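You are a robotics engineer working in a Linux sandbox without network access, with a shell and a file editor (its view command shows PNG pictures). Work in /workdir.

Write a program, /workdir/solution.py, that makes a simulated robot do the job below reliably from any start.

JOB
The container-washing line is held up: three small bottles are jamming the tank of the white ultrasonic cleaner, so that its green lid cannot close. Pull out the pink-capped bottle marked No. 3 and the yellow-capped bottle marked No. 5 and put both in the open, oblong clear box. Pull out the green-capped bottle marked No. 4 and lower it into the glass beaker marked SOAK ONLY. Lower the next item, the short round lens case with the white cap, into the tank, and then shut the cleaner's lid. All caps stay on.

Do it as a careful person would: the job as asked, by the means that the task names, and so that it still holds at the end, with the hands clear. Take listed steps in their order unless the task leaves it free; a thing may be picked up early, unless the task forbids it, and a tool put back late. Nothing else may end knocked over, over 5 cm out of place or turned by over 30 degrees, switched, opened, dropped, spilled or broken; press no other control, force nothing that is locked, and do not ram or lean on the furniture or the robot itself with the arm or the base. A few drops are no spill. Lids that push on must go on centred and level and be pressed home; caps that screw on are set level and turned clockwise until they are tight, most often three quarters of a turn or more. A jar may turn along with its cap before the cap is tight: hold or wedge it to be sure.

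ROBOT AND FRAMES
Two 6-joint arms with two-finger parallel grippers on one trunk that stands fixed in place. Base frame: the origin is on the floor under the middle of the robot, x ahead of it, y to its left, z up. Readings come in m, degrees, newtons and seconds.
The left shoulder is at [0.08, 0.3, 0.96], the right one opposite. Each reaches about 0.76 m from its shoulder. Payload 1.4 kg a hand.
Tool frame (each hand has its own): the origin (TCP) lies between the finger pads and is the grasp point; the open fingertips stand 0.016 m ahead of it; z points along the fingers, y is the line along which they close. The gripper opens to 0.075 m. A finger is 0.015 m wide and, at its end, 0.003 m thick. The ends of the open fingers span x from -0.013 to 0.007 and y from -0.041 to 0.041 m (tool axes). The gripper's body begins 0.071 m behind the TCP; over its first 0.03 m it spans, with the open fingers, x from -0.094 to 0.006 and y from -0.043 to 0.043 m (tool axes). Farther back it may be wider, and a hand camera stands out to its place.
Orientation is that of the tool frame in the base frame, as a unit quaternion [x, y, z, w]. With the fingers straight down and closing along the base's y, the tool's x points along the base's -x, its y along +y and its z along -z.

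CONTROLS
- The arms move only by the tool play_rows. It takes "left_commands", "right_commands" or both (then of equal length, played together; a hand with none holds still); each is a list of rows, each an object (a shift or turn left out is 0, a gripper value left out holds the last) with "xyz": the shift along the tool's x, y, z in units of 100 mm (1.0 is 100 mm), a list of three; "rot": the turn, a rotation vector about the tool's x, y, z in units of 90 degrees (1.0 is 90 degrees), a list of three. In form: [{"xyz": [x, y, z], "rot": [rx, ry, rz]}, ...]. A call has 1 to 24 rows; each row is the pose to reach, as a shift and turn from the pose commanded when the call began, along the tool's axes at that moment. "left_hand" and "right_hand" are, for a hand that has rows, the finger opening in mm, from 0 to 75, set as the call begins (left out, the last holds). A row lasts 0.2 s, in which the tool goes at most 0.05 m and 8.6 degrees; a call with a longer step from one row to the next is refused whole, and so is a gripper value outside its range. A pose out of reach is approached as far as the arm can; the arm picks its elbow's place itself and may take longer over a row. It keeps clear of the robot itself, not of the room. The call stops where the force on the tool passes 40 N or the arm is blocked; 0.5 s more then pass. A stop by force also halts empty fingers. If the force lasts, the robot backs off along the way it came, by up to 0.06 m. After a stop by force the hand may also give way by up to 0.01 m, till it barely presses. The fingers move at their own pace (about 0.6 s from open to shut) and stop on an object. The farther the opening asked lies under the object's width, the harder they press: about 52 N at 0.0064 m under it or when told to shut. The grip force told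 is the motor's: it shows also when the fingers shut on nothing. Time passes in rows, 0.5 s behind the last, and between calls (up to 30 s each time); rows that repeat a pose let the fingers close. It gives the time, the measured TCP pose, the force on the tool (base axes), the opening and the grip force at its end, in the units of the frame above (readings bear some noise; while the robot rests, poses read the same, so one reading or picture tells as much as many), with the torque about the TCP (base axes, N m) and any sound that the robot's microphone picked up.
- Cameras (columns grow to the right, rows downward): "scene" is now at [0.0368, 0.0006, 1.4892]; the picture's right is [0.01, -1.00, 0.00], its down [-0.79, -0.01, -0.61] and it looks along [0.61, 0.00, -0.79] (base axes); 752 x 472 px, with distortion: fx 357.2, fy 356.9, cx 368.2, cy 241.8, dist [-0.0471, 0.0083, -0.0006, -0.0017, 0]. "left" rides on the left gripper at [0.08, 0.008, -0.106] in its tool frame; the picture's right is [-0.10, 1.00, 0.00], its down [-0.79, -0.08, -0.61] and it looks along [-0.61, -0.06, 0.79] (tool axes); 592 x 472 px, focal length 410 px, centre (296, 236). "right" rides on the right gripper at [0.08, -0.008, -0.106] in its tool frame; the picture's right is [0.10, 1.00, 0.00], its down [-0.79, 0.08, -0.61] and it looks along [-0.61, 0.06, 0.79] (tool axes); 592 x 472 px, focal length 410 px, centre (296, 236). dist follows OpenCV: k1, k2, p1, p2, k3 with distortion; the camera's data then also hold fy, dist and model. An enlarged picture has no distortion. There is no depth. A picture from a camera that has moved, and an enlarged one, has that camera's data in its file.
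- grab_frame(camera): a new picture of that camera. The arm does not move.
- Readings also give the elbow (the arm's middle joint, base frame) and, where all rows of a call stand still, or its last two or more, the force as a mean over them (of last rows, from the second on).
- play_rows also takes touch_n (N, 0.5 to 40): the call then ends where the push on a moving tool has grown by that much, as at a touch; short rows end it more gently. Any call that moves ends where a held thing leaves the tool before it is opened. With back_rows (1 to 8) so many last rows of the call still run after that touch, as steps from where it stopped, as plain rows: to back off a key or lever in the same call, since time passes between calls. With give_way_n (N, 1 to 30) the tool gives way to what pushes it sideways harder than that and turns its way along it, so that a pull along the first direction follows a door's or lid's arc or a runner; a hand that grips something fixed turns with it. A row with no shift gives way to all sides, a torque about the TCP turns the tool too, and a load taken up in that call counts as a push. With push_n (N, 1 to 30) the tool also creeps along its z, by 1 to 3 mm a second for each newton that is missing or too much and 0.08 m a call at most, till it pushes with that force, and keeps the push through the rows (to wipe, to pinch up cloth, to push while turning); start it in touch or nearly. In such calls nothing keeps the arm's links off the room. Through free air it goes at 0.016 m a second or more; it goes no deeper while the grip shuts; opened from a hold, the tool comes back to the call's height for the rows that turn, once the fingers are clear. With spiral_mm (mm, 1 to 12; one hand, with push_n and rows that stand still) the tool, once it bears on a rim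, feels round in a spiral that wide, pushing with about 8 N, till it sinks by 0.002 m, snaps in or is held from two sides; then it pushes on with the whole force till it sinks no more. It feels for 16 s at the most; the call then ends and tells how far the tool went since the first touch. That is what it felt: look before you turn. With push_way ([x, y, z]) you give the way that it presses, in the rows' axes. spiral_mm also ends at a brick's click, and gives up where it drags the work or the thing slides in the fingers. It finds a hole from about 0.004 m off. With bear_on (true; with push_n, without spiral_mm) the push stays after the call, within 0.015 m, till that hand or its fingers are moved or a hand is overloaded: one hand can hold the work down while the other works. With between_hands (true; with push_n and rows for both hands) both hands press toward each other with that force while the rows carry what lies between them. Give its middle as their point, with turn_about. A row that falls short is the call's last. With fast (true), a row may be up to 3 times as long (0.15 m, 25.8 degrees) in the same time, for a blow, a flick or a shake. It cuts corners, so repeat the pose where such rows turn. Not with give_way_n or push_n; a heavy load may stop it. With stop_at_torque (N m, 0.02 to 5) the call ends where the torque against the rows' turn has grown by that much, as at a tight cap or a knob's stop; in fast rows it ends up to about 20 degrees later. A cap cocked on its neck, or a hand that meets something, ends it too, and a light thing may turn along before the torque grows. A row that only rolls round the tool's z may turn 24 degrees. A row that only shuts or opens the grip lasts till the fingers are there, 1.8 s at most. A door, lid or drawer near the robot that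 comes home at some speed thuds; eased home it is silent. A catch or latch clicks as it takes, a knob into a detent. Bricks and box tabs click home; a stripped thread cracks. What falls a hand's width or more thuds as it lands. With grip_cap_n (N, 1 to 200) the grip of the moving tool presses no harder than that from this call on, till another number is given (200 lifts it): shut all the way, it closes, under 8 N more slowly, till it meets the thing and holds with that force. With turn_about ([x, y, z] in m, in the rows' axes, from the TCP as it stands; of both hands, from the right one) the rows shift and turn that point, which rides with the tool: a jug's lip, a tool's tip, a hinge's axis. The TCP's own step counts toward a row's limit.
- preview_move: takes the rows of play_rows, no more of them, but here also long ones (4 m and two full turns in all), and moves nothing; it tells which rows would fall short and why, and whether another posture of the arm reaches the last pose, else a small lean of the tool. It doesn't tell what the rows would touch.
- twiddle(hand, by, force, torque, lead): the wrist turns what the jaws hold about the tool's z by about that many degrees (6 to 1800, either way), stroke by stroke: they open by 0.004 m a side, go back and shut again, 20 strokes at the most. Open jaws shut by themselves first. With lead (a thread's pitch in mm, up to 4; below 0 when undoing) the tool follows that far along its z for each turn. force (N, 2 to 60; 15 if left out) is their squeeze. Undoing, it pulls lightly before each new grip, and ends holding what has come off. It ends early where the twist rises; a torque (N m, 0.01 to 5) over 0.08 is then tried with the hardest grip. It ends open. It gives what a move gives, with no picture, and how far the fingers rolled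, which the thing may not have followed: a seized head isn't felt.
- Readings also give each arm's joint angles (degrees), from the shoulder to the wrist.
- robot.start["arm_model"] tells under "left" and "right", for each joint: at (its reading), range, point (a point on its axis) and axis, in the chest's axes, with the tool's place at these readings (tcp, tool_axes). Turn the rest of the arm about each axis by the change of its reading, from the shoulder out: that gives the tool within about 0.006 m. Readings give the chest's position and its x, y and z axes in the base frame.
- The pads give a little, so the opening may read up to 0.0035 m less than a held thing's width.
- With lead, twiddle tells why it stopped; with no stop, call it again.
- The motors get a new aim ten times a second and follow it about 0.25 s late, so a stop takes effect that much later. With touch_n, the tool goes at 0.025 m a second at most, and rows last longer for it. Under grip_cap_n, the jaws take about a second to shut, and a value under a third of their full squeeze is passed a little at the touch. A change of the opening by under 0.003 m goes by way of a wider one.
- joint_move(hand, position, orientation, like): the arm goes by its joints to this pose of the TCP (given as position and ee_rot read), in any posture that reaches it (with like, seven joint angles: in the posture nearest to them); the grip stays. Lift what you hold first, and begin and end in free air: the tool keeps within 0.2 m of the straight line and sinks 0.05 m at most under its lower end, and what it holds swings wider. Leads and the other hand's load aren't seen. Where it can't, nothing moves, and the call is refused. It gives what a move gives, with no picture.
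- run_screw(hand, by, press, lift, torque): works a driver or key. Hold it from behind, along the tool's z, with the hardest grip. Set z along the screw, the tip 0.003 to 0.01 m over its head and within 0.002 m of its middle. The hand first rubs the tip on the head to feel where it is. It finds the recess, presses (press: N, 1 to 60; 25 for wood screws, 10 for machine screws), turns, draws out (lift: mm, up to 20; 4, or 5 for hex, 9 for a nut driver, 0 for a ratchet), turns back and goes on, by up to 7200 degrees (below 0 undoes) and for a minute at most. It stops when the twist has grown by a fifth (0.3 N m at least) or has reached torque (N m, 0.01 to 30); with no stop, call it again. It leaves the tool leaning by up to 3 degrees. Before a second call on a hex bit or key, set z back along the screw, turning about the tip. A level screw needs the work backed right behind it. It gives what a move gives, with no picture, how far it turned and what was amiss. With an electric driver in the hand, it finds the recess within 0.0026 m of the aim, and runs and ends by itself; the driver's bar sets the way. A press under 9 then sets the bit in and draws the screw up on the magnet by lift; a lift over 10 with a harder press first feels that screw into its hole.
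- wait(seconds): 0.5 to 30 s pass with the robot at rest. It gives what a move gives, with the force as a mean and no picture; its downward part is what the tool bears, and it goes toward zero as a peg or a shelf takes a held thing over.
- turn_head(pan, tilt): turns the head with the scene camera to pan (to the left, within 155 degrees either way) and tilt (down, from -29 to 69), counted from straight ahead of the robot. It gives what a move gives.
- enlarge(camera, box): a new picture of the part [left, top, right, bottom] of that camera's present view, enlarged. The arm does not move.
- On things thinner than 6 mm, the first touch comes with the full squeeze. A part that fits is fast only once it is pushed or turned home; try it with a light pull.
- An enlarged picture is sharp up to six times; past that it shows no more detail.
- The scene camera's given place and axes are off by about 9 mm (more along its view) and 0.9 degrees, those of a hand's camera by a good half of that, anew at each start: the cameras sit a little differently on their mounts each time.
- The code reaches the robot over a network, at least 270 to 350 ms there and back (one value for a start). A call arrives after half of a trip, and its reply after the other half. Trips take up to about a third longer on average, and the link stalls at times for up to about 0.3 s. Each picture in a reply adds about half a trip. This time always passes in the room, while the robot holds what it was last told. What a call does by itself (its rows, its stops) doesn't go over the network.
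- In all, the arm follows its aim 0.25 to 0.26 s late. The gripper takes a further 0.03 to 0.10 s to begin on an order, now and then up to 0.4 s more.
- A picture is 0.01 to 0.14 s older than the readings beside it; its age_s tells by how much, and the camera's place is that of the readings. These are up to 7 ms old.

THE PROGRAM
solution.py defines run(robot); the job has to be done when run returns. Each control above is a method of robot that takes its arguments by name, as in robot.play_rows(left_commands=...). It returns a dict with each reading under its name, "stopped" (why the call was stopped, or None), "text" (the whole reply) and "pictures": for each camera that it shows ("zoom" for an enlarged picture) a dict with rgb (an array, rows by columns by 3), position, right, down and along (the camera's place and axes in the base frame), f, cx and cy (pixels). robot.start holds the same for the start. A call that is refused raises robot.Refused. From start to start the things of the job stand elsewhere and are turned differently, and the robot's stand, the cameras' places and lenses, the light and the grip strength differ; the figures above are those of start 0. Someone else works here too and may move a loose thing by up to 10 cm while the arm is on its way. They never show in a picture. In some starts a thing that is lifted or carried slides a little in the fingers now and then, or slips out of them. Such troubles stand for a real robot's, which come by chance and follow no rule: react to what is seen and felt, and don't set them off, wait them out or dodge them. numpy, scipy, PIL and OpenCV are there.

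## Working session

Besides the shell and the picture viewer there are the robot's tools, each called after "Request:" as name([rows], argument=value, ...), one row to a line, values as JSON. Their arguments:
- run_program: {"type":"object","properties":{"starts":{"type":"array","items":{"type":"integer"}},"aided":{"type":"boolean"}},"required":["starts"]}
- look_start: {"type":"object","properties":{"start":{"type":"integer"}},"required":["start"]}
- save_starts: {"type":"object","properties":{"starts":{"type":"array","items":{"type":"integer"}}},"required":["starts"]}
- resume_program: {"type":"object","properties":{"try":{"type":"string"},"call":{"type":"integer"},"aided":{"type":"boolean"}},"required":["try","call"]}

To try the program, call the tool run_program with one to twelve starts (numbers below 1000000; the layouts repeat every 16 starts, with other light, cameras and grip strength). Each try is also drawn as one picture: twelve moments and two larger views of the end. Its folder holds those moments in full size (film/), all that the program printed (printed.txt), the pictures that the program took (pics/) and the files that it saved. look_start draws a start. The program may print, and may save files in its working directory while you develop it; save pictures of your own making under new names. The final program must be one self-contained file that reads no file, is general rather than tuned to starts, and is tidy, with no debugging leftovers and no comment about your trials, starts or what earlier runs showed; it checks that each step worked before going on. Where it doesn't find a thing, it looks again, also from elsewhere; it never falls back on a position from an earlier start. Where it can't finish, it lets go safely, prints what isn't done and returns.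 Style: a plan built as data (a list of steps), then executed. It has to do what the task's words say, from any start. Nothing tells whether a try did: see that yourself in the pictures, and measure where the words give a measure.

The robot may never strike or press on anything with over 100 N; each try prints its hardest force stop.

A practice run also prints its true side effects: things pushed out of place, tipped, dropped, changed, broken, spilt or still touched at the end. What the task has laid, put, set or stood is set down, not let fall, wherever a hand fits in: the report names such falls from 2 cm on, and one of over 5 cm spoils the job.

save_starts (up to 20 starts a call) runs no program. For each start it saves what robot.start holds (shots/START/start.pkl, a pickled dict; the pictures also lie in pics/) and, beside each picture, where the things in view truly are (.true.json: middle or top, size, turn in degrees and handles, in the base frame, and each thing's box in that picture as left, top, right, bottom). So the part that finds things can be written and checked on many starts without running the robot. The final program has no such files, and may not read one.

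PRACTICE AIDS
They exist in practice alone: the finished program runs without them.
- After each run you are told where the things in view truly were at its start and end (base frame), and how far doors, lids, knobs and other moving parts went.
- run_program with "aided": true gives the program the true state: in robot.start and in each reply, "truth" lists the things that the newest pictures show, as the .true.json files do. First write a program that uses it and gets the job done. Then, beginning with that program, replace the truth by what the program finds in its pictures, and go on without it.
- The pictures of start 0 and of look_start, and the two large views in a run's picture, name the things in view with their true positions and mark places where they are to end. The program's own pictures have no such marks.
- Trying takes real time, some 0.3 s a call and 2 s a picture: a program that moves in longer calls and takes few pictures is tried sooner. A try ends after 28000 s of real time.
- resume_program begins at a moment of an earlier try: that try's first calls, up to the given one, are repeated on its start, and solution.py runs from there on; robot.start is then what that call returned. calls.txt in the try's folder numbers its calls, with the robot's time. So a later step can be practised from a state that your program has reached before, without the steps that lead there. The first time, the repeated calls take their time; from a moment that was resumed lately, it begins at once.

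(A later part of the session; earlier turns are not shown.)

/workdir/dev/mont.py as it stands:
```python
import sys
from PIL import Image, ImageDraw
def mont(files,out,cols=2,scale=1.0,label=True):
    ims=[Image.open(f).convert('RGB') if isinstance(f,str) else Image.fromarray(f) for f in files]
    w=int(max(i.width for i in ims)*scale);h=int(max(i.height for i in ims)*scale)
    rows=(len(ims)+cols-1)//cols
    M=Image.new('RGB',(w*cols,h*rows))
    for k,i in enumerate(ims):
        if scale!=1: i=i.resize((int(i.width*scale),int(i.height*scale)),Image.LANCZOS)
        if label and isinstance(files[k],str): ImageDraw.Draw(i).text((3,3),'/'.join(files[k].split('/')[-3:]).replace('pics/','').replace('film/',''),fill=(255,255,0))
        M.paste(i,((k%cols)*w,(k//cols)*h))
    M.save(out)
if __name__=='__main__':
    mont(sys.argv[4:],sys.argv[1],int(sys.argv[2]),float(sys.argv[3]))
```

View /tmp/m1.png

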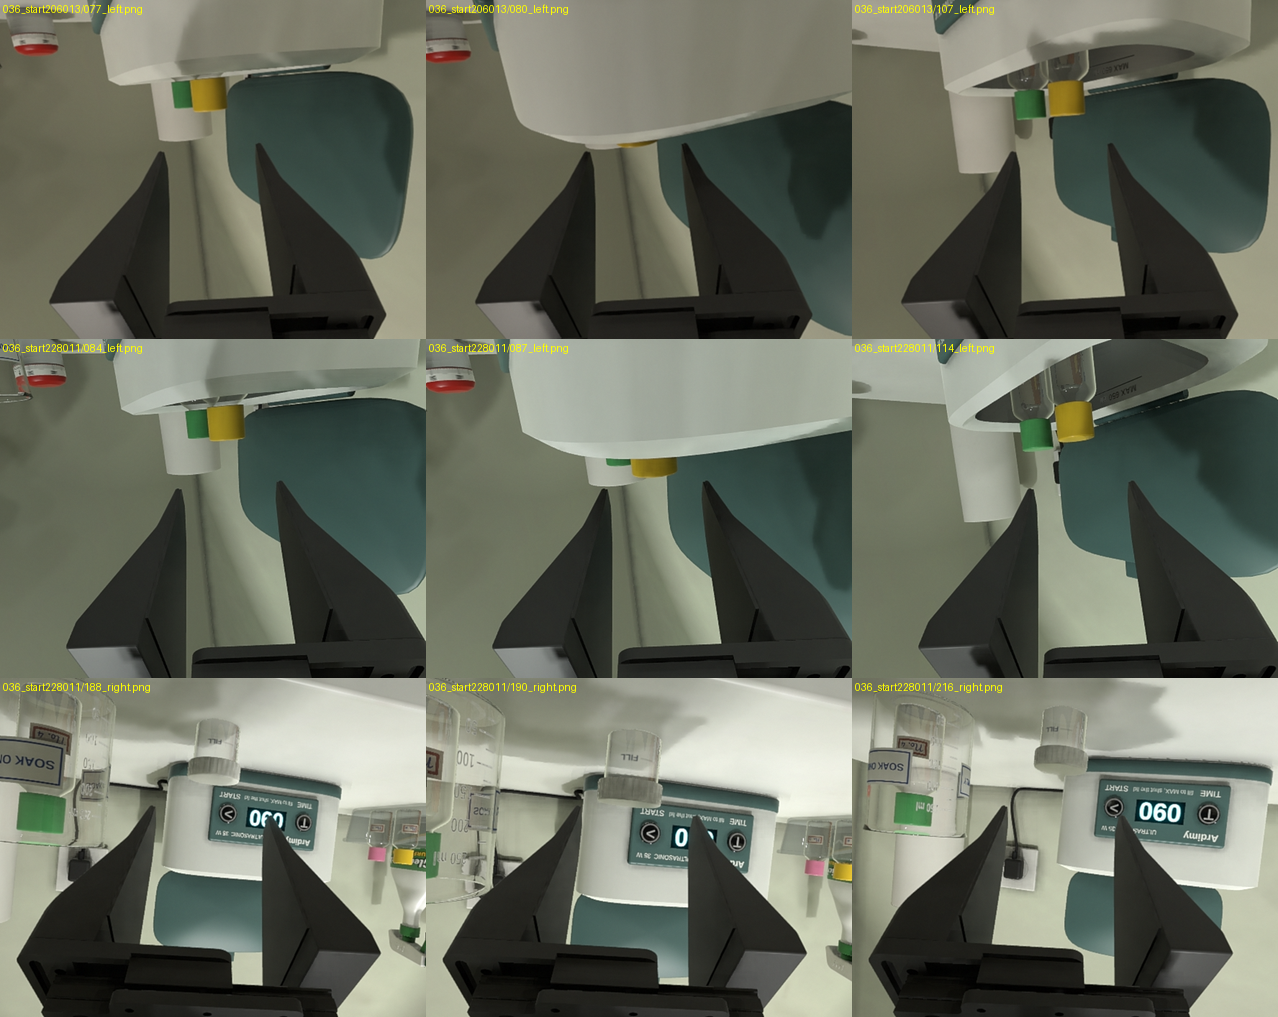

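```bash
cd /workdir && A=runs/036_start206013/pics; python3 dev/mont.py /tmp/m1.png 3 0.72 $A/190_zoom.png $A/191_right.png $A/192_right.png $A/215_right.png $A/219_right.png $A/220_right.png; cat dev/build.sh; ls dev
```

```text
#!/bin/sh
cd /workdir; cat src/p[0-9]*.py > solution.py
[ "$1" = final ] || cat dev/debug.py >> solution.py
[ "$1" = faults ] && { echo "$2" >> solution.py; cat dev/faults.py >> solution.py; }
python3 -c "import solution"; wc -l solution.py
base.py
build.sh
bundle.py
corr.py
data.py
debug.py
e1.py
e2.py
e3.py
e4.py
e5.py
e6.py
e7.py
ed.py
fallen.py
faults.py
kin.py
layouts.pkl
lib.py
mont.py
motion.py
plan.py
rel.py
show.py
summ.py
```

View /tmp/m1.png

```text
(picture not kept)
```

```bash
cd /workdir && cat src/p2_vision.py src/p3_things.py
```

```text
# ---------------------------------------------------------------- vision

# Colours as log(red / green) and log(blue / green), counted from the picture's white.
COLOURS = {"pink": (0.53, 0.24), "yellow": (0.2, -1.33), "green": (-0.64, -0.5),
           "teal": (-0.27, 0.0), "red": (1.1, -0.12)}
FAINT = 0.015  # the relative step in brightness that counts as half an edge

Fit = namedtuple("Fit", "values quality")
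Outline = namedtuple("Outline", "mix normals kinds")


def best(fits):
    return max(fits, key=lambda fit: fit.quality, default=Fit(None, 0.0))


class View:
    """A picture and the camera that took it, with the search for modelled outlines in it.

    A shape is a function from a few values to a list of convex parts, front to back. Each part
    is its points and the kind of its edge: a colour, "dark" (darker than what is round it),
    "line" (a thin dark line), "plain" (any contrast) or None (it only hides what is behind).
    """

    def __init__(self, picture, position, axes, screens=()):
        self.position, self.axes = position, axes
        self.focal = picture["f"]
        self.centre = np.array([picture["cx"], picture["cy"]]) - 0.5
        self.rgb = cv2.GaussianBlur(picture["rgb"].astype(np.float32), (0, 0), 0.8) + 4
        self.grey = self.rgb.mean(axis=2)
        self.size = np.array(self.grey.shape[::-1])
        chroma = np.log(self.rgb[..., ::2] / self.rgb[..., 1:2])
        self.chroma = chroma - np.median(chroma[self.grey >= np.percentile(self.grey, 75)], axis=0)
        self.masks = {}
        self.hidden = np.zeros(self.grey.shape, np.uint8)
        for points in screens:
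            self.cover(self.hidden, points)

    def project(self, points):
        local = (points - self.position) @ self.axes
        return self.centre + self.focal * local[..., :2] / np.maximum(local[..., 2:], 0.01)

    def ray(self, pixel):
        return self.axes @ np.append((pixel - self.centre) / self.focal, 1.0)

    def shadow(self, points, height):
        """The outline that a convex body hides on a level."""
        cast = self.position + (points - self.position) * (height - self.position[2]) / (points - self.position)[:, 2:]
        return cast[cv2.convexHull(cast[:, :2].astype(np.float32), returnPoints=False).ravel()]

    def on_level(self, pixel, height):
        ray = self.ray(pixel)
        return self.position + ray * (height - self.position[2]) / ray[2]

    @staticmethod
    def sample(image, pixels):
        return cv2.remap(image, pixels.astype(np.float32), None, cv2.INTER_LINEAR,
                         borderMode=cv2.BORDER_REPLICATE)

    def cover(self, image, points):
        corners = cv2.convexHull(np.clip(self.project(points), -4000, 4000).astype(np.int32))
        cv2.fillConvexPoly(image, corners, 1)
        cv2.polylines(image, [corners], True, 1, 5)

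    def mask(self, colour):
        if colour not in self.masks:
            a, b = np.array(COLOURS[colour]) / np.dot(COLOURS[colour], COLOURS[colour])
            along, across = self.chroma @ [a, b], self.chroma @ [-b, a]
            width = 0.6 if colour == "teal" else 0.3
            self.masks[colour] = ((along > 0.55) & (np.abs(across) < width * along)
                                  & (self.grey > 12)).astype(np.float32)
        return self.masks[colour]

    def blobs(self, colour, least):
        """The middle and area of each patch of a colour with at least so many pixels."""
        mask = cv2.morphologyEx(self.mask(colour).astype(np.uint8), cv2.MORPH_OPEN, np.ones((3, 3)))
        _, _, stats, middles = cv2.connectedComponentsWithStats(mask)
        return [(middle, area) for middle, area in zip(middles[1:], stats[1:, 4]) if area >= least]

    def outline(self, parts):
        """Samples the visible outline of the parts, each sample as a mix of two of their points."""
        total = sum(len(points) for points, _ in parts)
        hidden = self.hidden.copy()
        mixes, normals, kinds, first = [np.zeros((0, total))], [np.zeros((0, 2))], [], 0
        for points, kind in parts:
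            pixels = self.project(points)
            hull = cv2.convexHull(pixels.astype(np.float32), returnPoints=False).ravel()
            if kind:
                sides = pixels[np.roll(hull, -1)] - pixels[hull]
                ends = np.cumsum(length(sides))
                stations = np.linspace(0, ends[-1], int(min(ends[-1] / 2.5, 200)), endpoint=False)
                side = np.searchsorted(ends, stations, side="right")
                rest = (ends[side] - stations) / length(sides[side])
                mix = np.zeros((len(side), total))
                mix[np.arange(len(side)), first + hull[side]] = rest
                mix[np.arange(len(side)), first + np.roll(hull, -1)[side]] = 1 - rest
                at = np.round(mix[:, first:first + len(points)] @ pixels).astype(int)
                seen = np.all((at > 3) & (at < self.size - 4), axis=1)
                seen[seen] = hidden[at[seen, 1], at[seen, 0]] == 0
                mixes.append(mix[seen])
                normals.append(unit(sides[side][seen]) @ [[0, -1], [1, 0]])
                kinds += [kind] * int(seen.sum())
            self.cover(hidden, points)
            first += len(points)
        return Outline(np.vstack(mixes), np.vstack(normals), np.array(kinds))

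    def edge_strength(self, kind, across):
        """How much an edge of a kind shows at each pixel of lines that cross it outward."""
        def shifted(profile, by):
            return np.roll(profile, -by, axis=1)

        rgb = self.sample(self.rgb, across)
        rgb = rgb / rgb.mean(axis=(1, 2), keepdims=True)
        step = shifted(rgb, 1) - shifted(rgb, -1)
        if kind == "dark":
            return step.mean(axis=2)
        if kind == "plain":
            return np.abs(step.mean(axis=2))
        if kind == "line":
            grey = rgb.mean(axis=2)
            return np.minimum(shifted(grey, 4), shifted(grey, -4)) - grey - 0.08
        mask = self.sample(self.mask(kind), across)
        return length(step) * (shifted(mask, -3) - shifted(mask, 3))

    def edges(self, pixels, outline, reach):
        """For each outline sample, how far out the nearest fitting edge lies and how clear it is."""
        offsets = np.arange(-reach - 5, reach + 6)
        across = pixels[:, None] + offsets[:, None] * outline.normals[:, None]
        strength = np.zeros(across.shape[:2])
        for kind in set(outline.kinds):
            strength[outline.kinds == kind] = self.edge_strength(kind, across[outline.kinds == kind])
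        strength = np.maximum(strength, 0)
        before, here, after = strength[:, 4:-6], strength[:, 5:-5], strength[:, 6:-4]
        offsets, across = offsets[5:-5], across[:, 5:-5]
        tangents = (outline.normals @ [[0, 1], [-1, 0]])[:, None]
        askew = np.log(self.sample(self.grey, across + tangents) / self.sample(self.grey, across - tangents))
        clear = here ** 2 / (here ** 2 + FAINT ** 2 + 6 * askew ** 2) * ((here >= before) & (here >= after))
        merit = clear * here ** 0.25 * np.exp(-0.5 * (offsets / reach) ** 2)
        peak = np.arange(len(pixels)), merit.argmax(axis=1)
        fine = 0.5 * (after - before)[peak] / np.maximum((2 * here - before - after)[peak], 1e-6)
        return offsets[peak[1]] + np.clip(fine, -0.5, 0.5), clear[peak]

    def fit(self, shape, guess, spread, reaches=(8, 5, 3, 2)):
        """Adjusts a shape's values, known to within spread, till its outline lies on edges."""
        def pixels_at(values):
            return outline.mix @ self.project(np.vstack([points for points, _ in shape(values)]))

        guess, spread = np.array(guess, float), np.array(spread, float)
        values, quality = guess, 0.0
        for reach in reaches:
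            outline = self.outline(shape(values))
            if len(outline.kinds) < 12:
                return Fit(guess, 0.0)
            pixels = pixels_at(values)
            shift, clear = self.edges(pixels, outline, reach)
            slopes = np.column_stack([((pixels_at(values + 0.01 * change) - pixels) * outline.normals).sum(axis=1)
                                      for change in np.diag(spread)]) / 0.01
            step = np.zeros(len(values))
            for tolerance in np.geomspace(reach, max(0.7, reach / 5), 6):
                weighted = slopes.T * 0.3 * clear / (1 + ((shift - slopes @ step) / tolerance) ** 2) ** 2
                step = np.linalg.solve(weighted @ slopes + np.eye(len(values)),
                                       weighted @ shift + (guess - values) / spread)
            values = values + step * spread
            quality = float(np.mean(clear * (np.abs(shift - slopes @ step) < 1.3)))
        return Fit(values, quality)

    def register(self, shape, guess, spread, pivot, sway, reaches):
        """Like fit, but the camera may be off as well: by a shift and a turn about a pivot.

        The first six values of the result are that shift and turn; sway is how large they may be.
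        """
        def swayed(values):
            turn = rotation(values[3:6])
            return [((points - pivot - values[:3]) @ turn + pivot, kind) for points, kind in shape(values[6:])]

        return self.fit(swayed, guess, np.append(sway, spread), reaches)

    def matches(self, rings, middle, half):
        """Places (x, y, which ring) for some level rings of points, within half of a middle, the likeliest first."""
        cell, radius = 0.001, max(length(ring[:, :2]).max() for ring in rings)
        xs, ys = (np.arange(m - h - radius, m + h + radius, cell) for m, h in zip(middle, half))
        grid = np.dstack([*np.meshgrid(xs, ys), np.full((len(ys), len(xs)), rings[0][0, 2])])
        flat = np.log(self.sample(self.grey, self.project(grid)))
        dx, dy = cv2.Sobel(flat, -1, 1, 0) / 4, cv2.Sobel(flat, -1, 0, 1) / 4
        power = dx * dx + dy * dy + FAINT ** 2
        fields = [cv2.GaussianBlur(field / power, (0, 0), 1.0) for field in (dx * dx - dy * dy, 2 * dx * dy)]
        margin, scores = int(radius / cell) + 1, []
        for ring in rings:
            corners = ring[:, :2] / cell + margin
            stencil = np.zeros((2, 2 * margin + 1, 2 * margin + 1), np.float32)
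            for start, end in zip(corners, np.roll(corners, -1, axis=0)):
                double = 2 * np.arctan2(*(end - start)[::-1])
                for layer, value in zip(stencil, (-np.cos(double), -np.sin(double))):
                    cv2.line(layer, np.round(start).astype(int), np.round(end).astype(int), float(value))
            scores.append(sum(cv2.filter2D(field, -1, layer) for field, layer in zip(fields, stencil)))
        scores = np.array(scores)[:, margin:-margin, margin:-margin]
        top = scores.max(axis=0)
        for _ in range(60):
            row, column = np.unravel_index(top.argmax(), top.shape)
            yield xs[column + margin], ys[row + margin], scores[:, row, column].argmax()
            cv2.circle(top, (int(column), int(row)), 5, -1e9, -1)

    def places(self, ring, yaws, middle, half):
        """The likeliest places (x, y, yaw) of a level ring of points."""
        matches = self.matches([placed(ring, 0, yaw) for yaw in yaws], middle, half)
        return [(x, y, yaws[which]) for x, y, which in itertools.islice(matches, 6)]

# ---------------------------------------------------------------- the things of the job

TABLE = 0.80  # the height of the sideboard's top

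# A place to hold an item: its height on the axis, the width there, how far ahead of the TCP it is
# held, and how much worse it is than the firmest one.
Grip = namedtuple("Grip", "height width ahead cost")


class Thing:
    """A rigid thing: how it looks, the room it takes, and where it was last seen.

    The room it takes is a prism round a core rectangle. Its position is the middle of its foot.
    """

    def __init__(self, name, parts, radius, height, core=(0.0, 0.0)):
        self.name, self.parts, self.radius, self.height, self.core = name, parts, radius, height, core
        self.position, self.axes = None, np.eye(3)

    @property
    def yaw(self):
        return np.arctan2(self.axes[1, 0], self.axes[0, 0])

    def stand(self, x, y, yaw, level=TABLE):
        self.position, self.axes = np.array([x, y, level]), rotation(yaw * UP)

    def look(self, position, axes):
        return [(carried(points, position, axes), kind) for points, kind in self.parts]

    def standing(self, values, level=TABLE):
        return self.look(np.array([values[0], values[1], level]), rotation(values[2] * UP))

    def around(self, points):
        """How far points lie beside the core, and how far above the foot."""
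        local = (points - self.position) @ self.axes
        return length(np.maximum(np.abs(local[..., :2]) - self.core, 0)), local[..., 2]

    def gap(self, points):
        beside, above = self.around(points)
        return np.maximum(beside - self.radius, np.maximum(above - self.height, -above))


class Item(Thing):
    """A small round thing to be carried. Its first part is its cap; tilts are those that it may fall to."""

    def __init__(self, name, parts, radius, height, grips, tilts, colour=None):
        super().__init__(name, parts, radius, height)
        self.grips, self.tilts, self.colour = grips, np.radians(tilts), colour
        self.cap_middle = (parts[0][0][:, 2].min() + height) / 2
        self.points = np.vstack([points for points, _ in parts])
        self.misses = []  # the poses of the tool in which taking it has failed

    @property
    def upright(self):
        return self.axes[2, 2] > 0.97

    @property
    def middle(self):
        return self.point(self.height / 2)

    def point(self, height):
        return self.position + height * self.axes[:, 2]

    def resting(self, values, level):
        """Its position and axes on a level, from the x and y of its cap, its heading and its tilt."""
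        axes = rotation(values[2] * UP) @ rotation([0, values[3], 0])
        return np.append(values[:2] - self.cap_middle * axes[:2, 2], level - (self.points @ axes[2]).min()), axes


class Vessel(Thing):
    """An open thing; hollow is its inner radius round the core. Its first part is the rim."""

    def __init__(self, name, parts, radius, height, hollow, floor, core=(0.0, 0.0)):
        super().__init__(name, parts, radius, height, core)
        self.hollow, self.floor = hollow, floor
        self.missed_at = np.zeros(3)  # where it last failed to show under a hand

    def gap(self, points):
        beside, above = self.around(points)
        return np.maximum(super().gap(points), np.minimum(self.hollow - beside, above - self.floor))

    def holds(self, point):
        beside, above = self.around(point)
        return beside < self.hollow and above < self.height

    def spots(self):
        """Places on the floor for an item to stand."""
        if self.core[0] == self.core[1]:
            places = np.vstack([np.zeros(3), oval(0.007, 0.007, 0, count=12)])
        else:
            places = np.outer(np.linspace(-0.032, 0.032, 9), np.eye(3)[np.argmax(self.core)])
        return carried(places + self.floor * UP, self.position, self.axes)

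    def postures(self, item):
        """Where an item's axis may point when it is set down, and at what cost; a squat one stands on either end."""
        return [(UP, 0.0), (-UP, 0.0)] if item.height < 3 * item.radius else [(UP, 0.0)]


class Table(Vessel):
    """The free places on the sideboard, where an item can be put down to be taken anew."""

    def __init__(self, places):
        super().__init__("sideboard", [], 0.0, 0.02, hollow=0.0, floor=0.0)
        self.places, self.position = places, places.mean(axis=0)

    def spots(self):
        return self.places

    def postures(self, item):
        return [*super().postures(item), (heading(np.pi / 2), 1.0), (heading(-np.pi / 2), 1.0)]


class Cleaner(Vessel):
    """The ultrasonic cleaner, its x pointing to its back, with a lid that turns about a hinge there."""

    HINGE = np.array([0.068, 0.0, 0.122])
    OPENING = oval(0.0479, 0.0815, 0.1176, 4.6)
    PANEL = block([-0.0716, -0.0662], [-0.0598, 0.0598], [0.032, 0.088])
    LID = np.vstack([oval(0.0636, 0.1076, -0.0011, 4.6), oval(0.0624, 0.1064, 0.0032, 4.6)]) - [0.0678, 0, 0]
    TAB = block([-0.1464, -0.125], [-0.0218, 0.0218], [0.0002, 0.0027])
    TAB_WIDTH = 0.0436

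    def __init__(self):
        super().__init__("cleaner", [], 0.054, 0.118, hollow=0.03, floor=0.062, core=(0.018, 0.0515))
        self.lid = np.pi / 2

    def on_lid(self, points, angle):
        return points @ rotation([0, angle, 0]).T + self.HINGE

    def look(self, position, axes, lid=None):
        angle = self.lid if lid is None else lid
        parts = [(self.on_lid(self.LID, angle), "teal"), (self.on_lid(self.TAB, angle), "teal"),
                 (self.OPENING, "dark"), (self.PANEL, "teal")]
        return [(carried(points, position, axes), kind) for points, kind in parts]

    def seen_from(self, viewpoint):
        """Its parts, but for the opening or the panel where they face away from a viewpoint."""
        x, _, z = (viewpoint - self.position) @ self.axes
        return list(itertools.compress(self.look(self.position, self.axes), [True, True, z > self.height, x < -0.09]))

    def with_lid(self, values):
        return self.look(np.array([values[0], values[1], TABLE]), rotation(values[2] * UP), values[3])

    def near_walls(self, viewpoint):
        """The walls that hide some of the tank from a viewpoint."""
        x, y, _ = (viewpoint - self.position) @ self.axes
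        walls = [block(np.sign(x) * np.array([0.048, 0.07]), [-0.1, 0.1], [0, self.height])] * int(abs(x) > 0.07)
        walls += [block([-0.07, 0.07], np.sign(y) * np.array([0.082, 0.1]), [0, self.height])] * int(abs(y) > 0.1)
        return [(carried(wall, self.position, self.axes), None) for wall in walls]

    def pinch_point(self, angle):
        return self.axes @ self.on_lid(np.array([-0.141, 0.0, 0.0015]), angle) + self.position

    def gap(self, points):
        local = ((points - self.position) @ self.axes - self.HINGE) @ rotation([0, self.lid, 0])
        to_lid = (np.abs(local - [-0.073, 0, 0]) - [0.073, 0.108, 0.004]).max(axis=-1)
        return np.minimum(super().gap(points), to_lid)


def bottle(colour):
    cap = lathe((0.0127, 0.0621), (0.0127, 0.0835), (0.0117, 0.0845))
    body = lathe((0.0145, 0.0), (0.017, 0.003), (0.017, 0.051), (0.015, 0.056), (0.011, 0.06))
    grips = [Grip(0.076, 0.0254, 0.0, 0.0), Grip(0.0775, 0.0254, 0.006, 0.1), Grip(0.0815, 0.0254, 0.006, 0.25),
             Grip(0.035, 0.034, 0.004, 0.6)]
    parts = [(cap, colour), (body, "plain")]
    return Item(f"{colour}-capped bottle", parts, 0.017, 0.0845, grips, [30, 45, 60, 90], colour)


def lens_case():
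    cap = lathe((0.0187, 0.027), (0.0187, 0.038), (0.0177, 0.039))
    body = lathe((0.0152, 0.0), (0.0162, 0.002), (0.0162, 0.027))
    grips = [Grip(0.034, 0.0368, 0.0, 0.0), Grip(0.033, 0.0368, 0.005, 0.15), Grip(0.008, 0.0324, 0.003, 0.4)]
    return Item("lens case", [(cap, "plain"), (body, "plain")], 0.019, 0.039, grips, [85, 180])


def clear_box():
    rim = rounded(0.0811, 0.0453, 0.0263, 0.0605)
    body = np.vstack([rounded(0.0747, 0.0387, 0.02, 0.058), rounded(0.0707, 0.0352, 0.0184, 0.002)])
    return Vessel("clear box", [(rim, "plain"), (body, "dark")], 0.027, 0.061, 0.017, 0.004, core=(0.055, 0.019))


def beaker():
    return Vessel("beaker", [(oval(0.0347, 0.0347, 0.094), "line")], 0.037, 0.095, 0.0325, 0.004)
```

```bash
cd /workdir && md5sum solution.py && cat dev/debug.py && cat dev/lib.py && cat src/p5_scene.py
```

```text
d1040e519f8f894ad91425c63f9b0235  solution.py


# ================= practice-only instrumentation
import pickle, time, traceback, os, builtins
_LOG=[]; _VIEWS=[]; _TR=[]; _ST={'t':0,'truth':[],'last':{}}
def _say(*a):
    _TR.append('%6.1f '%_ST['t']+' '.join(str(np.round(x,4)) if isinstance(x,(np.ndarray,float)) else str(x) for x in a))
def print(*a):
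    _say('PRINT',*a); builtins.print(*a)
np.set_printoptions(suppress=True,linewidth=200)
_call=Link.call
def _call2(self,control,**kw):
    r=_call(self,control,**kw); _ST['t']=r.get('time',_ST['t']); _ST['link']=self; _ST['n']=_ST.get('n',0)+1
    for l in r['text'].split('\n'):
        if 'heard' in l: _say('SOUND',l)
        elif control in('play_rows','joint_move') and not l.startswith(('time:','left_','right_','chest ','head pan','left joints allow','right joints allow')): _say('NOTE call',_ST['n'],l[:300])
    if r.get('stopped'): _say('STOP call',_ST['n'],r['text'][:300].replace('\n',' | '))
    if r.get('pictures'):
        _ST['truth']=r.get('truth') or []
        for t in _ST['truth']:
            if t['name'] in('travel box','soaking beaker','lens case','ultrasonic cleaner','kitchen timer'):
                o=_ST['last'].get(t['name'])
                if o and np.linalg.norm(np.subtract(t['centre'],o['centre']))>0.0025 and (t['name']!='lens case' or t['centre'][2]<0.825): _say('TRUE MOVE',t['name'],o['centre'],'->',t['centre'],o.get('yaw'),t.get('yaw'),t.get('tilt'))
                _ST['last'][t['name']]=t
    return r
Link.call=_call2
def _model():
    import copy
    w=_ST.get('worker')
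    if w is None: return None
    return dict(things={k:(t.position,t.axes,getattr(t,'lid',None)) for k,t in w.things.items()},
        arms={a.side:dict(offset=a.offset,twist=a.twist,mount=a.mount,hold=a.hold,load=a.load and a.load.name,sighted=a.sighted,aimed=a.aimed) for a in w.arms})
_winit=Worker.__init__
def _winit2(self,robot): _winit(self,robot); _ST['worker']=self
Worker.__init__=_winit2
_init=View.__init__
def _init2(self,picture,position,axes,screens=()):
    _init(self,picture,position,axes,screens); self.n=len(_LOG); self.best=None
    for v in _VIEWS: _flush(v)
    _VIEWS[:]=[self]
    import inspect
    self.tag='<'.join(f.function for f in inspect.stack()[2:4])
    rd={k:v for k,v in _ST['link'].readings.items() if k not in('pictures','text','truth')} if 'link' in _ST else {}
    _LOG.append(dict(tag=self.tag,pic={k:(cv2.imencode('.png',v)[1] if k=='rgb' else v) for k,v in picture.items()},position=position,axes=axes,screens=list(screens),truth=_ST['truth'],state=rd,call=_ST.get('n',0),model=_model()))
View.__init__=_init2
_fit=View.fit
def _fit2(self,shape,guess,spread,reaches=(8,5,3,2)):
    f=_fit(self,shape,guess,spread,reaches)
    key=len(f.values)
    if self.best is None: self.best={}
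    if key not in self.best or f.quality>self.best[key][0]: self.best[key]=(f.quality,shape(f.values),f.values)
    return f
View.fit=_fit2
def _flush(v):
    im=np.clip(v.rgb-4,0,255).astype(np.uint8); txt=''
    for q,parts,vals in (v.best or {}).values():
        o=v.outline(parts); txt+=' %.2f'%q
        if len(o.kinds):
            px=o.mix@v.project(np.vstack([p for p,_ in parts])); sh,cl=v.edges(px,o,3)
            for p,s,c in zip(px,sh,cl): cv2.circle(im,tuple(int(x) for x in np.round(p)),1,(0,255,0) if abs(s)<1.3 and c>0.4 else (255,0,0),-1)
    cv2.putText(im,f'{v.n} {v.tag}{txt}',(4,16),0,0.6,(255,255,0),2)
    os.makedirs('ov',exist_ok=True); cv2.imwrite('ov/%03d.jpg'%v.n,im[...,::-1])
def _true(thing,p):
    n={'clear box':'travel box','beaker':'soaking beaker','cleaner':'ultrasonic cleaner','lens case':'lens case'}.get(thing.name,'travel bottle')
    ts=[t for t in _ST['truth'] if t['name']==n]
    if not ts or p is None: return '-'
    h={'travel bottle':0.04,'lens case':0.018}.get(n,thing.height/2)
    mid=p[0]+p[1][:,2]*h; t=min(ts,key=lambda t:np.linalg.norm(t['centre']-mid))
    return 'err %s tilt %s/%.0f'%(np.round((mid-t['centre'])*1000).tolist(),t.get('tilt'),np.degrees(np.arccos(np.clip(p[1][2,2],-1,1))))
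def _q(): return 'v%d q'%_VIEWS[0].n+','.join('%.2f'%b[0] for b in (_VIEWS[0].best or {}).values()) if _VIEWS else ''
def _wrap(cls,name,after):
    f=getattr(cls,name)
    def g(self,*a,**k):
        t=time.process_time(); r=f(self,*a,**k); after(self,r,time.process_time()-t,*a,**k); return r
    setattr(cls,name,g)
_wrap(Scene,'find',lambda s,r,t,th:_say('find',th.name,r,_q(),th.position,_true(th,(th.position,th.axes) if r else None),'lid %.1f'%np.degrees(th.lid) if th is s.cleaner else '','%.1fs'%t))
_wrap(Scene,'calibrate',lambda s,r,t:_say('calibrate',r,_q(),s.cleaner.position,_true(s.cleaner,(s.cleaner.position,s.cleaner.axes) if r else None),'yaw %.1f'%np.degrees(s.cleaner.yaw)))
_wrap(Arm,'calibrate',lambda s,r,t,p:_say('mount',s.side,r,_q(),s.mount[0]))
_wrap(Arm,'correct',lambda s,r,t,c:_say('  correct',s.side,_q(),np.round(c[:3]*1000,1),np.round(np.degrees(c[3:6]),1),'off',np.round(s.offset*1000),np.round(np.degrees(rotation_vector(s.twist)),1)))
_wrap(Arm,'go',lambda s,r,t,p,R,*a,**k:_say('  go',s.side,np.round(p,3),'yaw %.0f pitch %.0f'%(np.degrees(np.arctan2(-R[0,1],R[1,1])),np.degrees(np.arccos(-R[2,2]))),'err',np.round((s.pose()[0]-p)*1000,1),'w',s.width,'call',_ST['n']))
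_wrap(Arm,'bear_down',lambda s,r,t:_say('  bear',s.side,s.pose()[0],'aim-read',np.round(1000*(s.chain.forward(s.aimed)[0]-s.reading()[0]),1),s.link.readings[s.side+'_contact_force'],'call',_ST['n']))
_wrap(Arm,'settle_aim',lambda s,r,t:_say('  SETTLE',s.side,s.pose()[0]))
_chk=Worker.check_hold
def _chk2(arm):
    _chk(arm); _say('  hold',_q(),'grip',np.round(1000*(arm.hold[0]+arm.hold[1][:,2]*arm.grip.height),1),'axis',np.round(np.degrees([np.arctan2(-arm.hold[1][0,2],-arm.hold[1][2,2]),np.arcsin(arm.hold[1][1,2])]),1),_true(arm.load,arm.load_pose()))
Worker.check_hold=staticmethod(_chk2)
_let=Worker.let_go
def _let2(self,arm):
    if _ST['last']:
        arm.view(); _say('  release',_true(arm.load,arm.load_pose()),[(t['name'],t.get('foot_top_z')) for t in _ST['truth'] if t['name'] in('travel bottle','lens case') and np.linalg.norm(t['centre'][:2]-arm.load_pose()[0][:2])<0.035])
    _let(self,arm)
Worker.let_go=_let2
_MOT=[]
_setf=Arm.set_fingers
def _setf2(self,opening,force=200):
    if opening==0.066 and abs(self.width-0.0436)<0.005 and self.pose()[0][0]>0.45 and _ST['last']:
        self.view(); w=_ST['worker']; w.scene.view(w.cleaner.pinch_point(0),0.25)
        _say('PRINT lid before release',[t['now'] for t in _ST['truth'] if t['name']=='ultrasonic cleaner lid'], 'v',_VIEWS[0].n,'force',self.link.readings[self.side+'_contact_force'])
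    _setf(self,opening,force)
Arm.set_fingers=_setf2
_bg=best_grasp
def best_grasp(scene,item,vessel,table):
    t=time.process_time(); r=_bg(scene,item,vessel,table)
    _say('  grasp',item.name,r and (r.arm.side,round(float(r.cost),2),r.grip.height,r.grip.ahead),'table',table and len(table.places),'%.1fs'%(time.process_time()-t)); return r
_dest=destination
def destination(*a):
    t=time.process_time(); r=_dest(*a)
    import inspect
    if inspect.stack()[1].function=='choose': _say('  setting',r and (r.vessel.name,round(float(r.cost),2),np.round(r.position,3),'lean %.0f'%np.degrees(np.arccos(min(1,(r.axes@a[4][1])[2,2]))),'gap %.0f'%(1000*a[0].gaps(carried(hand_points(a[3].width+LET_GO_BY),r.position,r.axes),a[2]).min())),'%.1fs'%(time.process_time()-t))
    return r
_run=run
def run(robot):
    try: _run(robot)
    except Exception: _say(traceback.format_exc()); raise
    finally:
        for v in _VIEWS: _flush(v)
        open('trace.txt','w').write('\n'.join(_TR)+'\n'); pickle.dump(_LOG,open('views.pkl','wb')); pickle.dump(_MOT,open('motion.pkl','wb'))
import sys; sys.path.insert(0,'/workdir/dev')
from data import *
import glob as _g
for _f in sorted(_g.glob('/workdir/src/p*.py')): exec(compile(open(_f).read(),_f,'exec'))
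def V(pic): return View(pic,np.array(pic['position'],float),np.column_stack([pic['right'],pic['down'],pic['along']]))
def draw(view,parts,im=None,k=1):
    if im is None: im=cv2.resize(np.clip(view.rgb-4,0,255).astype(np.uint8),None,fx=k,fy=k,interpolation=cv2.INTER_CUBIC)
    o=view.outline(parts)
    if len(o.kinds)==0: return im
    px=o.mix@view.project(np.vstack([p for p,_ in parts])); sh,cl=view.edges(px,o,3)
    for p,s,c in zip(px,sh,cl): cv2.circle(im,tuple(int(v) for v in np.round((p+0.5)*k-0.5)),1 if k>1 else 0,(0,255,0) if abs(s)<1.3 and c>0.5 else (255,0,0),-1)
    return im
def crop(view,im,p,h,k=1):
    u,v=np.round(view.project(np.array(p))*k).astype(int); im=cv2.copyMakeBorder(im,h,h,h,h,0); u=np.clip(u,0,im.shape[1]-2*h);v=np.clip(v,0,im.shape[0]-2*h)
    return im[v:v+2*h,u:u+2*h].copy()
def tool(e,h):
    s=e['state'] if 'state' in e else e
    return np.array(s[h+'_position']),Rot.from_quat(s[h+'_ee_rot']).as_matrix()
np.set_printoptions(suppress=True,linewidth=200,precision=4)
def views(pat):
    for d in sorted(_g.glob('/workdir/runs/'+pat)):
        try: L=pickle.load(open(d+'/views.pkl','rb'))
        except Exception: continue
        yield d.split('/')[-1],L
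def VV(e):
    pic=dict(e['pic']); pic['rgb']=cv2.imdecode(pic['rgb'],cv2.IMREAD_UNCHANGED)
    return View(pic,e['position'],e['axes'],e['screens'])
def pose_of(e,side):
    a=e['model']['arms'][side]; p,R=tool(e,side); return p+a['offset'],R@a['twist']
def holder(e):
    for s,a in (e['model'] or {'arms':{}})['arms'].items():
        if a['load']: return s,a
    return None,None
class FakeArm:
    def __init__(s,load=None): s.load=load
def scene_of(e):
    sc=Scene(None,[]); m=e['model']
    for k,(p,R,lid) in m['things'].items():
        sc.things[k].position,sc.things[k].axes=p,R
        if lid is not None: sc.things[k].lid=lid
    names={t.name:t for t in sc.things.values()}
    sc.arms=[FakeArm(names.get(a['load'])) for a in m['arms'].values()]
    return sc
def centre_of(v,z=0.84): return v.on_level(v.centre*0+v.size/2,z)

# ---------------------------------------------------------------- what is where

HEAD_POSES = [(0, 52), (12, 46), (-12, 57)]  # pan and tilt: the usual one, then others to look again from
SIDEBOARD = (-0.24, 0.1)  # the stretch of x that is searched, counted from the cleaner
ROOM = 0.02  # a gap under this counts as crowded
TOUCH = 2.5  # the cost of no gap at all


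class Scene:
    """Finds the things with the head's camera and knows how much room they leave."""

    def __init__(self, link, arms):
        self.link, self.arms = link, arms
        self.cleaner = Cleaner()
        self.things = {"cleaner": self.cleaner, "box": clear_box(), "beaker": beaker(), "case": lens_case(),
                       "pink": bottle("pink"), "yellow": bottle("yellow"), "green": bottle("green"),
                       "timer": Thing("timer", [], 0.034, 0.062)}
        self.shift, self.turn = np.zeros(3), np.eye(3)  # what is wrong with the camera's given pose
        self.head, self.wide = None, None

    def turn_head(self, head):
        if head != self.head:
            self.link.call("turn_head", pan=head[0], tilt=head[1])
            self.head = head
        picture = self.link.call("grab_frame", camera="scene")["pictures"]["scene"]
        self.wide = View(picture, *camera_of(picture))

    def view(self, point, width=0.6):
        """An enlarged picture of so wide a stretch round a point."""
        wide = self.wide
        half = wide.size / wide.size[0] * wide.focal * width / 2 / ((point - wide.position) @ wide.axes[:, 2])
        middle = np.clip(wide.project(point), half, wide.size - half)
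        box = [int(round(edge)) for edge in (*(middle - half), *(middle + half))]
        picture = self.link.call("enlarge", camera="scene", box=box)["pictures"]["zoom"]
        position, axes = camera_of(picture)
        return View(picture, position + self.shift, self.turn @ axes, self.screens())

    def screens(self):
        """The parts of the robot that may hide things."""
        parts = []
        for arm in self.arms:
            position, axes = arm.pose()
            hand = [np.vstack(fingers(np.vstack([FINGER_TIP, FINGER_ROOT]), arm.width)), PALM, STALK]
            parts += [carried(points, position, axes) for points in hand]
            joints = arm.chain.forward(arm.angles())[2] + arm.offset
            parts += [(joints[index:index + 2, None] + block(*[[-0.035, 0.035]] * 3)).reshape(-1, 3) for index in (2, 3)]
        return parts

    def seen(self, *but):
        """The things that have been found and are not in a hand."""
        held = [arm.load for arm in self.arms]
        return [thing for thing in self.things.values()
                if thing.position is not None and thing not in held and thing not in but]

    def vessel_at(self, point):
        return next((thing for thing in self.seen() if isinstance(thing, Vessel) and thing.holds(point)), None)

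    def ground(self, point):
        """The height of what lies under a point."""
        under = np.append(point[:2], TABLE + 0.01)
        vessel = self.vessel_at(under)
        return TABLE + (vessel.floor if vessel else self.cleaner.height if self.cleaner.gap(under) < 0 else 0.0)

    def gaps(self, points, *but):
        """How near a set of points, or each of many, comes to each thing and to the table."""
        to_table = points[..., 2].min(axis=-1) - TABLE
        return np.array([thing.gap(points).min(axis=-1) for thing in self.seen(*but)] + [to_table])

    def crowding(self, points, *but):
        """Zero where points keep their distance from the things, TOUCH for each that they touch, endless inside one."""
        gaps = self.gaps(points, *but)
        along_wall = ((points[..., 0] - self.cleaner.position[0] > 0.04) & (points[..., 2] > TABLE + 0.2)).any(axis=-1)
        costs = np.where(gaps < -0.001, np.inf, TOUCH * np.maximum(1 - gaps / ROOM, 0) ** 3)
        return costs.sum(axis=0) + 0.1 * along_wall

    def tiles(self, thing):
        """The middles of the stretches to search: where a thing was last, then all along the table."""
        along = [self.cleaner.position + [-0.05, side, 0] for side in (0, 0.33, -0.3)]
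        return along if thing.position is None else [thing.position, *along]

    def find(self, thing):
        """Looks for a thing and takes down where it is; True if it was found."""
        if thing is self.cleaner:
            return self.find_cleaner()
        if isinstance(thing, Vessel):
            return self.is_still_there(thing) or self.find_vessel(thing)
        return self.find_item(thing)

    def calibrate(self):
        """Finds the cleaner, and from its known size how high and how level the camera really is."""
        patches = self.wide.blobs("teal", 200)
        if not patches:
            return False
        lid = self.wide.on_level(max(patches, key=lambda patch: patch[1])[0], TABLE + 0.19)
        middle = lid - [0.066, 0, 0.08]
        view = self.view(middle)
        places = view.places(Cleaner.OPENING + TABLE * UP, np.radians(np.arange(-36, 37, 6)), middle[:2], (0.06, 0.06))
        fit = best(view.register(self.cleaner.with_lid, [0] * 6 + [*place, np.pi / 2], [0.1, 0.1, 0.3, 0.3],
                                 view.position, [0.01] * 6, (20, 12, 8, 5, 3, 2)) for place in places)
        if fit.quality < 0.5:
            return False
        self.shift, self.turn = self.shift + fit.values[:3], rotation(fit.values[3:6]) @ self.turn
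        self.cleaner.stand(*fit.values[6:9])
        self.cleaner.lid = fit.values[9]
        return True

    def find_cleaner(self):
        cleaner = self.cleaner
        view = self.view(cleaner.position + 0.13 * UP)

        def fitted(places):
            return best(view.fit(cleaner.with_lid, [*place, lid], [0.01, 0.01, 0.05, 0.2], (20, 12, 6, 3, 2))
                        for place in places for lid in np.radians([0, 15, 35, 55, 75, 88, 103]))

        fit = fitted([(*cleaner.position[:2], cleaner.yaw)])
        if fit.quality < 0.6:
            yaws = cleaner.yaw + np.radians(np.arange(-36, 37, 6))
            fit = best([fit, fitted(view.places(Cleaner.OPENING + TABLE * UP, yaws, cleaner.position[:2], (0.12, 0.12)))])
        if fit.quality < 0.45:
            return False
        cleaner.stand(*fit.values[:3])
        cleaner.lid = fit.values[3]
        return True

    def is_still_there(self, vessel):
        if vessel.position is None:
            return False
        view = self.view(vessel.position + 0.05 * UP, 0.5)
        fit = view.fit(vessel.standing, [*vessel.position[:2], vessel.yaw], [0.003, 0.003, 0.03], (4, 3, 2))
        if fit.quality < 0.5:
            return False
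        vessel.stand(*fit.values)
        return True

    def find_vessel(self, vessel):
        rim = vessel.parts[0][0] + TABLE * UP
        yaws = np.radians(np.arange(0, 180, 4)) if any(vessel.core) else [0.0]
        fits = []
        for middle in self.tiles(vessel):
            view = self.view(middle + 0.05 * UP)
            fits += [view.fit(vessel.standing, place, [0.01, 0.01, 0.1], (5, 3, 2))
                     for place in view.places(rim, yaws, middle[:2], (0.19, 0.2)) if self.can_stand(vessel, place)]
            if best(fits).quality > 0.6:
                break
        if best(fits).quality < 0.45:
            return False
        vessel.stand(*best(fits).values)
        return True

    def on_sideboard(self, point):
        return SIDEBOARD[0] < point[0] - self.cleaner.position[0] < SIDEBOARD[1]

    def can_stand(self, vessel, place):
        rim = vessel.standing(place)[0][0]
        return self.on_sideboard(place) and self.cleaner.around(rim)[0].min() > self.cleaner.radius - 0.012

    def find_item(self, item, looks=None):
        """Looks for an item, standing or fallen, in the head's tiles or in the given pairs of view and middle."""
        fits = []
        for view, middle in looks or ((self.view(middle + 0.04 * UP), middle) for middle in self.tiles(item)):
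            if item.upright:
                standing = best(self.item_fits(item, view, middle, [0.0], cap_alone=True))
                if standing.quality > 0.6 and (item.position is None
                                               or length(standing.values[0] - item.position) < 0.025):
                    fits = [standing]
                    break
            fits += self.item_fits(item, view, middle, [0.0, *item.tilts])
            if best(fits).quality > 0.65:
                break
        if best(fits).quality < 0.45:
            return False
        item.position, item.axes = best(fits).values
        return True

    def item_fits(self, item, view, middle, tilts, cap_alone=False):
        """Fits of an item that rests at one of these tilts on the table, in the tank or on the cleaner."""
        for level, tilt in itertools.product(TABLE + np.array([0, self.cleaner.floor, self.cleaner.height]), tilts):
            in_tank = level == TABLE + self.cleaner.floor
            walls = self.cleaner.near_walls(view.position) if in_tank else []
            count = 1 if cap_alone and (item.colour or in_tank) else len(item.parts)
            free = 1.0 if np.sin(tilt) > 0.1 else 1e-4
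            guesses = (guess for guess in self.cap_places(item, view, middle, level, tilt)
                       if self.can_rest(item, *item.resting(guess, level), slack=0.015))
            for guess in itertools.islice(guesses, None if item.colour else 8):
                order = 1 if item.resting(guess, level)[1][:, 2] @ view.axes[:, 2] < 0 else -1
                fit = view.fit(lambda values: walls + item.look(*item.resting(values, level))[:count][::order],
                               guess, [0.01, 0.01, 0.3 * free, 0.15 * free], (8, 5, 3, 2))
                position, axes = item.resting(fit.values, level)
                if self.can_rest(item, position, axes, slack=0.006):
                    ground = self.ground(position + item.height / 2 * axes[:, 2])
                    yield Fit(item.resting(fit.values, max(level, ground)), fit.quality)

    @staticmethod
    def cap_places(item, view, middle, level, tilt):
        """Guesses for the values of an item that rests on a level at a tilt."""
        yaws = np.radians(np.arange(0, 360, 15)) if np.sin(tilt) > 0.1 else [0.0]
        position, axes = item.resting([0, 0, 0, tilt], level)
        height = (position + item.cap_middle * axes[:, 2])[2]
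        if item.colour:
            places = [(view.on_level(pixel, height), area) for pixel, area in view.blobs(item.colour, 100)]
            return [(*place[:2], yaw, tilt) for place, area in places for yaw in yaws
                    if area * (length(place - view.position) / view.focal) ** 2 < 0.0012]
        face = item.points if tilt else oval(item.radius, item.radius, item.height)
        rings = [view.shadow(carried(face, *item.resting([*middle[:2], yaw, tilt], level)), height) - middle * [1, 1, 0]
                 for yaw in yaws]
        return ((x, y, yaws[which], tilt) for x, y, which in view.matches(rings, middle[:2], (0.19, 0.2)))

    def can_rest(self, item, position, axes, slack):
        """Whether an item in this pose has something under it, leans on something if it must, and is in nothing."""
        points = carried(item.points, position, axes)
        lowest = points[points[:, 2].argmin()]
        core = position + np.outer(np.linspace(0.2, 0.8, 4) * item.height, axes[:, 2])
        nearest = self.gaps(points[points[:, 2] > lowest[2] + 0.02], item)[:-1].min()
        return (self.on_sideboard(core[1])
                and abs(self.ground(core[core[:, 2].argmin()]) - lowest[2]) < 0.01
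                and self.gaps(core, item)[:-1].min() > 0.012 - slack
                and (nearest < 2 * slack or not 0.2 < axes[2, 2] < 0.97))

    def free_table(self):
        """The places before and beside the cleaner where the head's camera sees nothing but the table."""
        places = []
        patch = block(*[np.linspace(-0.05, 0.05, 26)] * 2, [0]).reshape(26, 26, 3)
        for middle in self.tiles(Thing("", [], 0, 0)):
            view = self.view(middle)
            for place in middle + block([-0.09, -0.07, -0.05], np.linspace(-0.14, 0.14, 11), [0]):
                pixels = view.project(place + patch)
                shades = np.log(view.sample(view.grey, pixels))
                if length(np.dstack(np.gradient(shades))).max() < 0.035 and not view.sample(view.hidden, pixels).any():
                    places.append(place)
        return Table(np.array(places)) if places else None

    def note_timer(self):
        """The red kitchen timer is tall enough to be in the way of the hand's camera."""
        timer, wide = self.things["timer"], self.wide
        for pixel, _ in wide.blobs("red", 150):
            x, y, _ = wide.position + self.shift + self.turn @ (wide.on_level(pixel, TABLE + 0.055) - wide.position)
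            if abs(x - self.cleaner.position[0]) < 0.25 and abs(y - self.cleaner.position[1]) < 0.55:
                timer.stand(x, y, 0.0)
```

```bash
cd /workdir && dev/build.sh
```

```text
1653 solution.py
```

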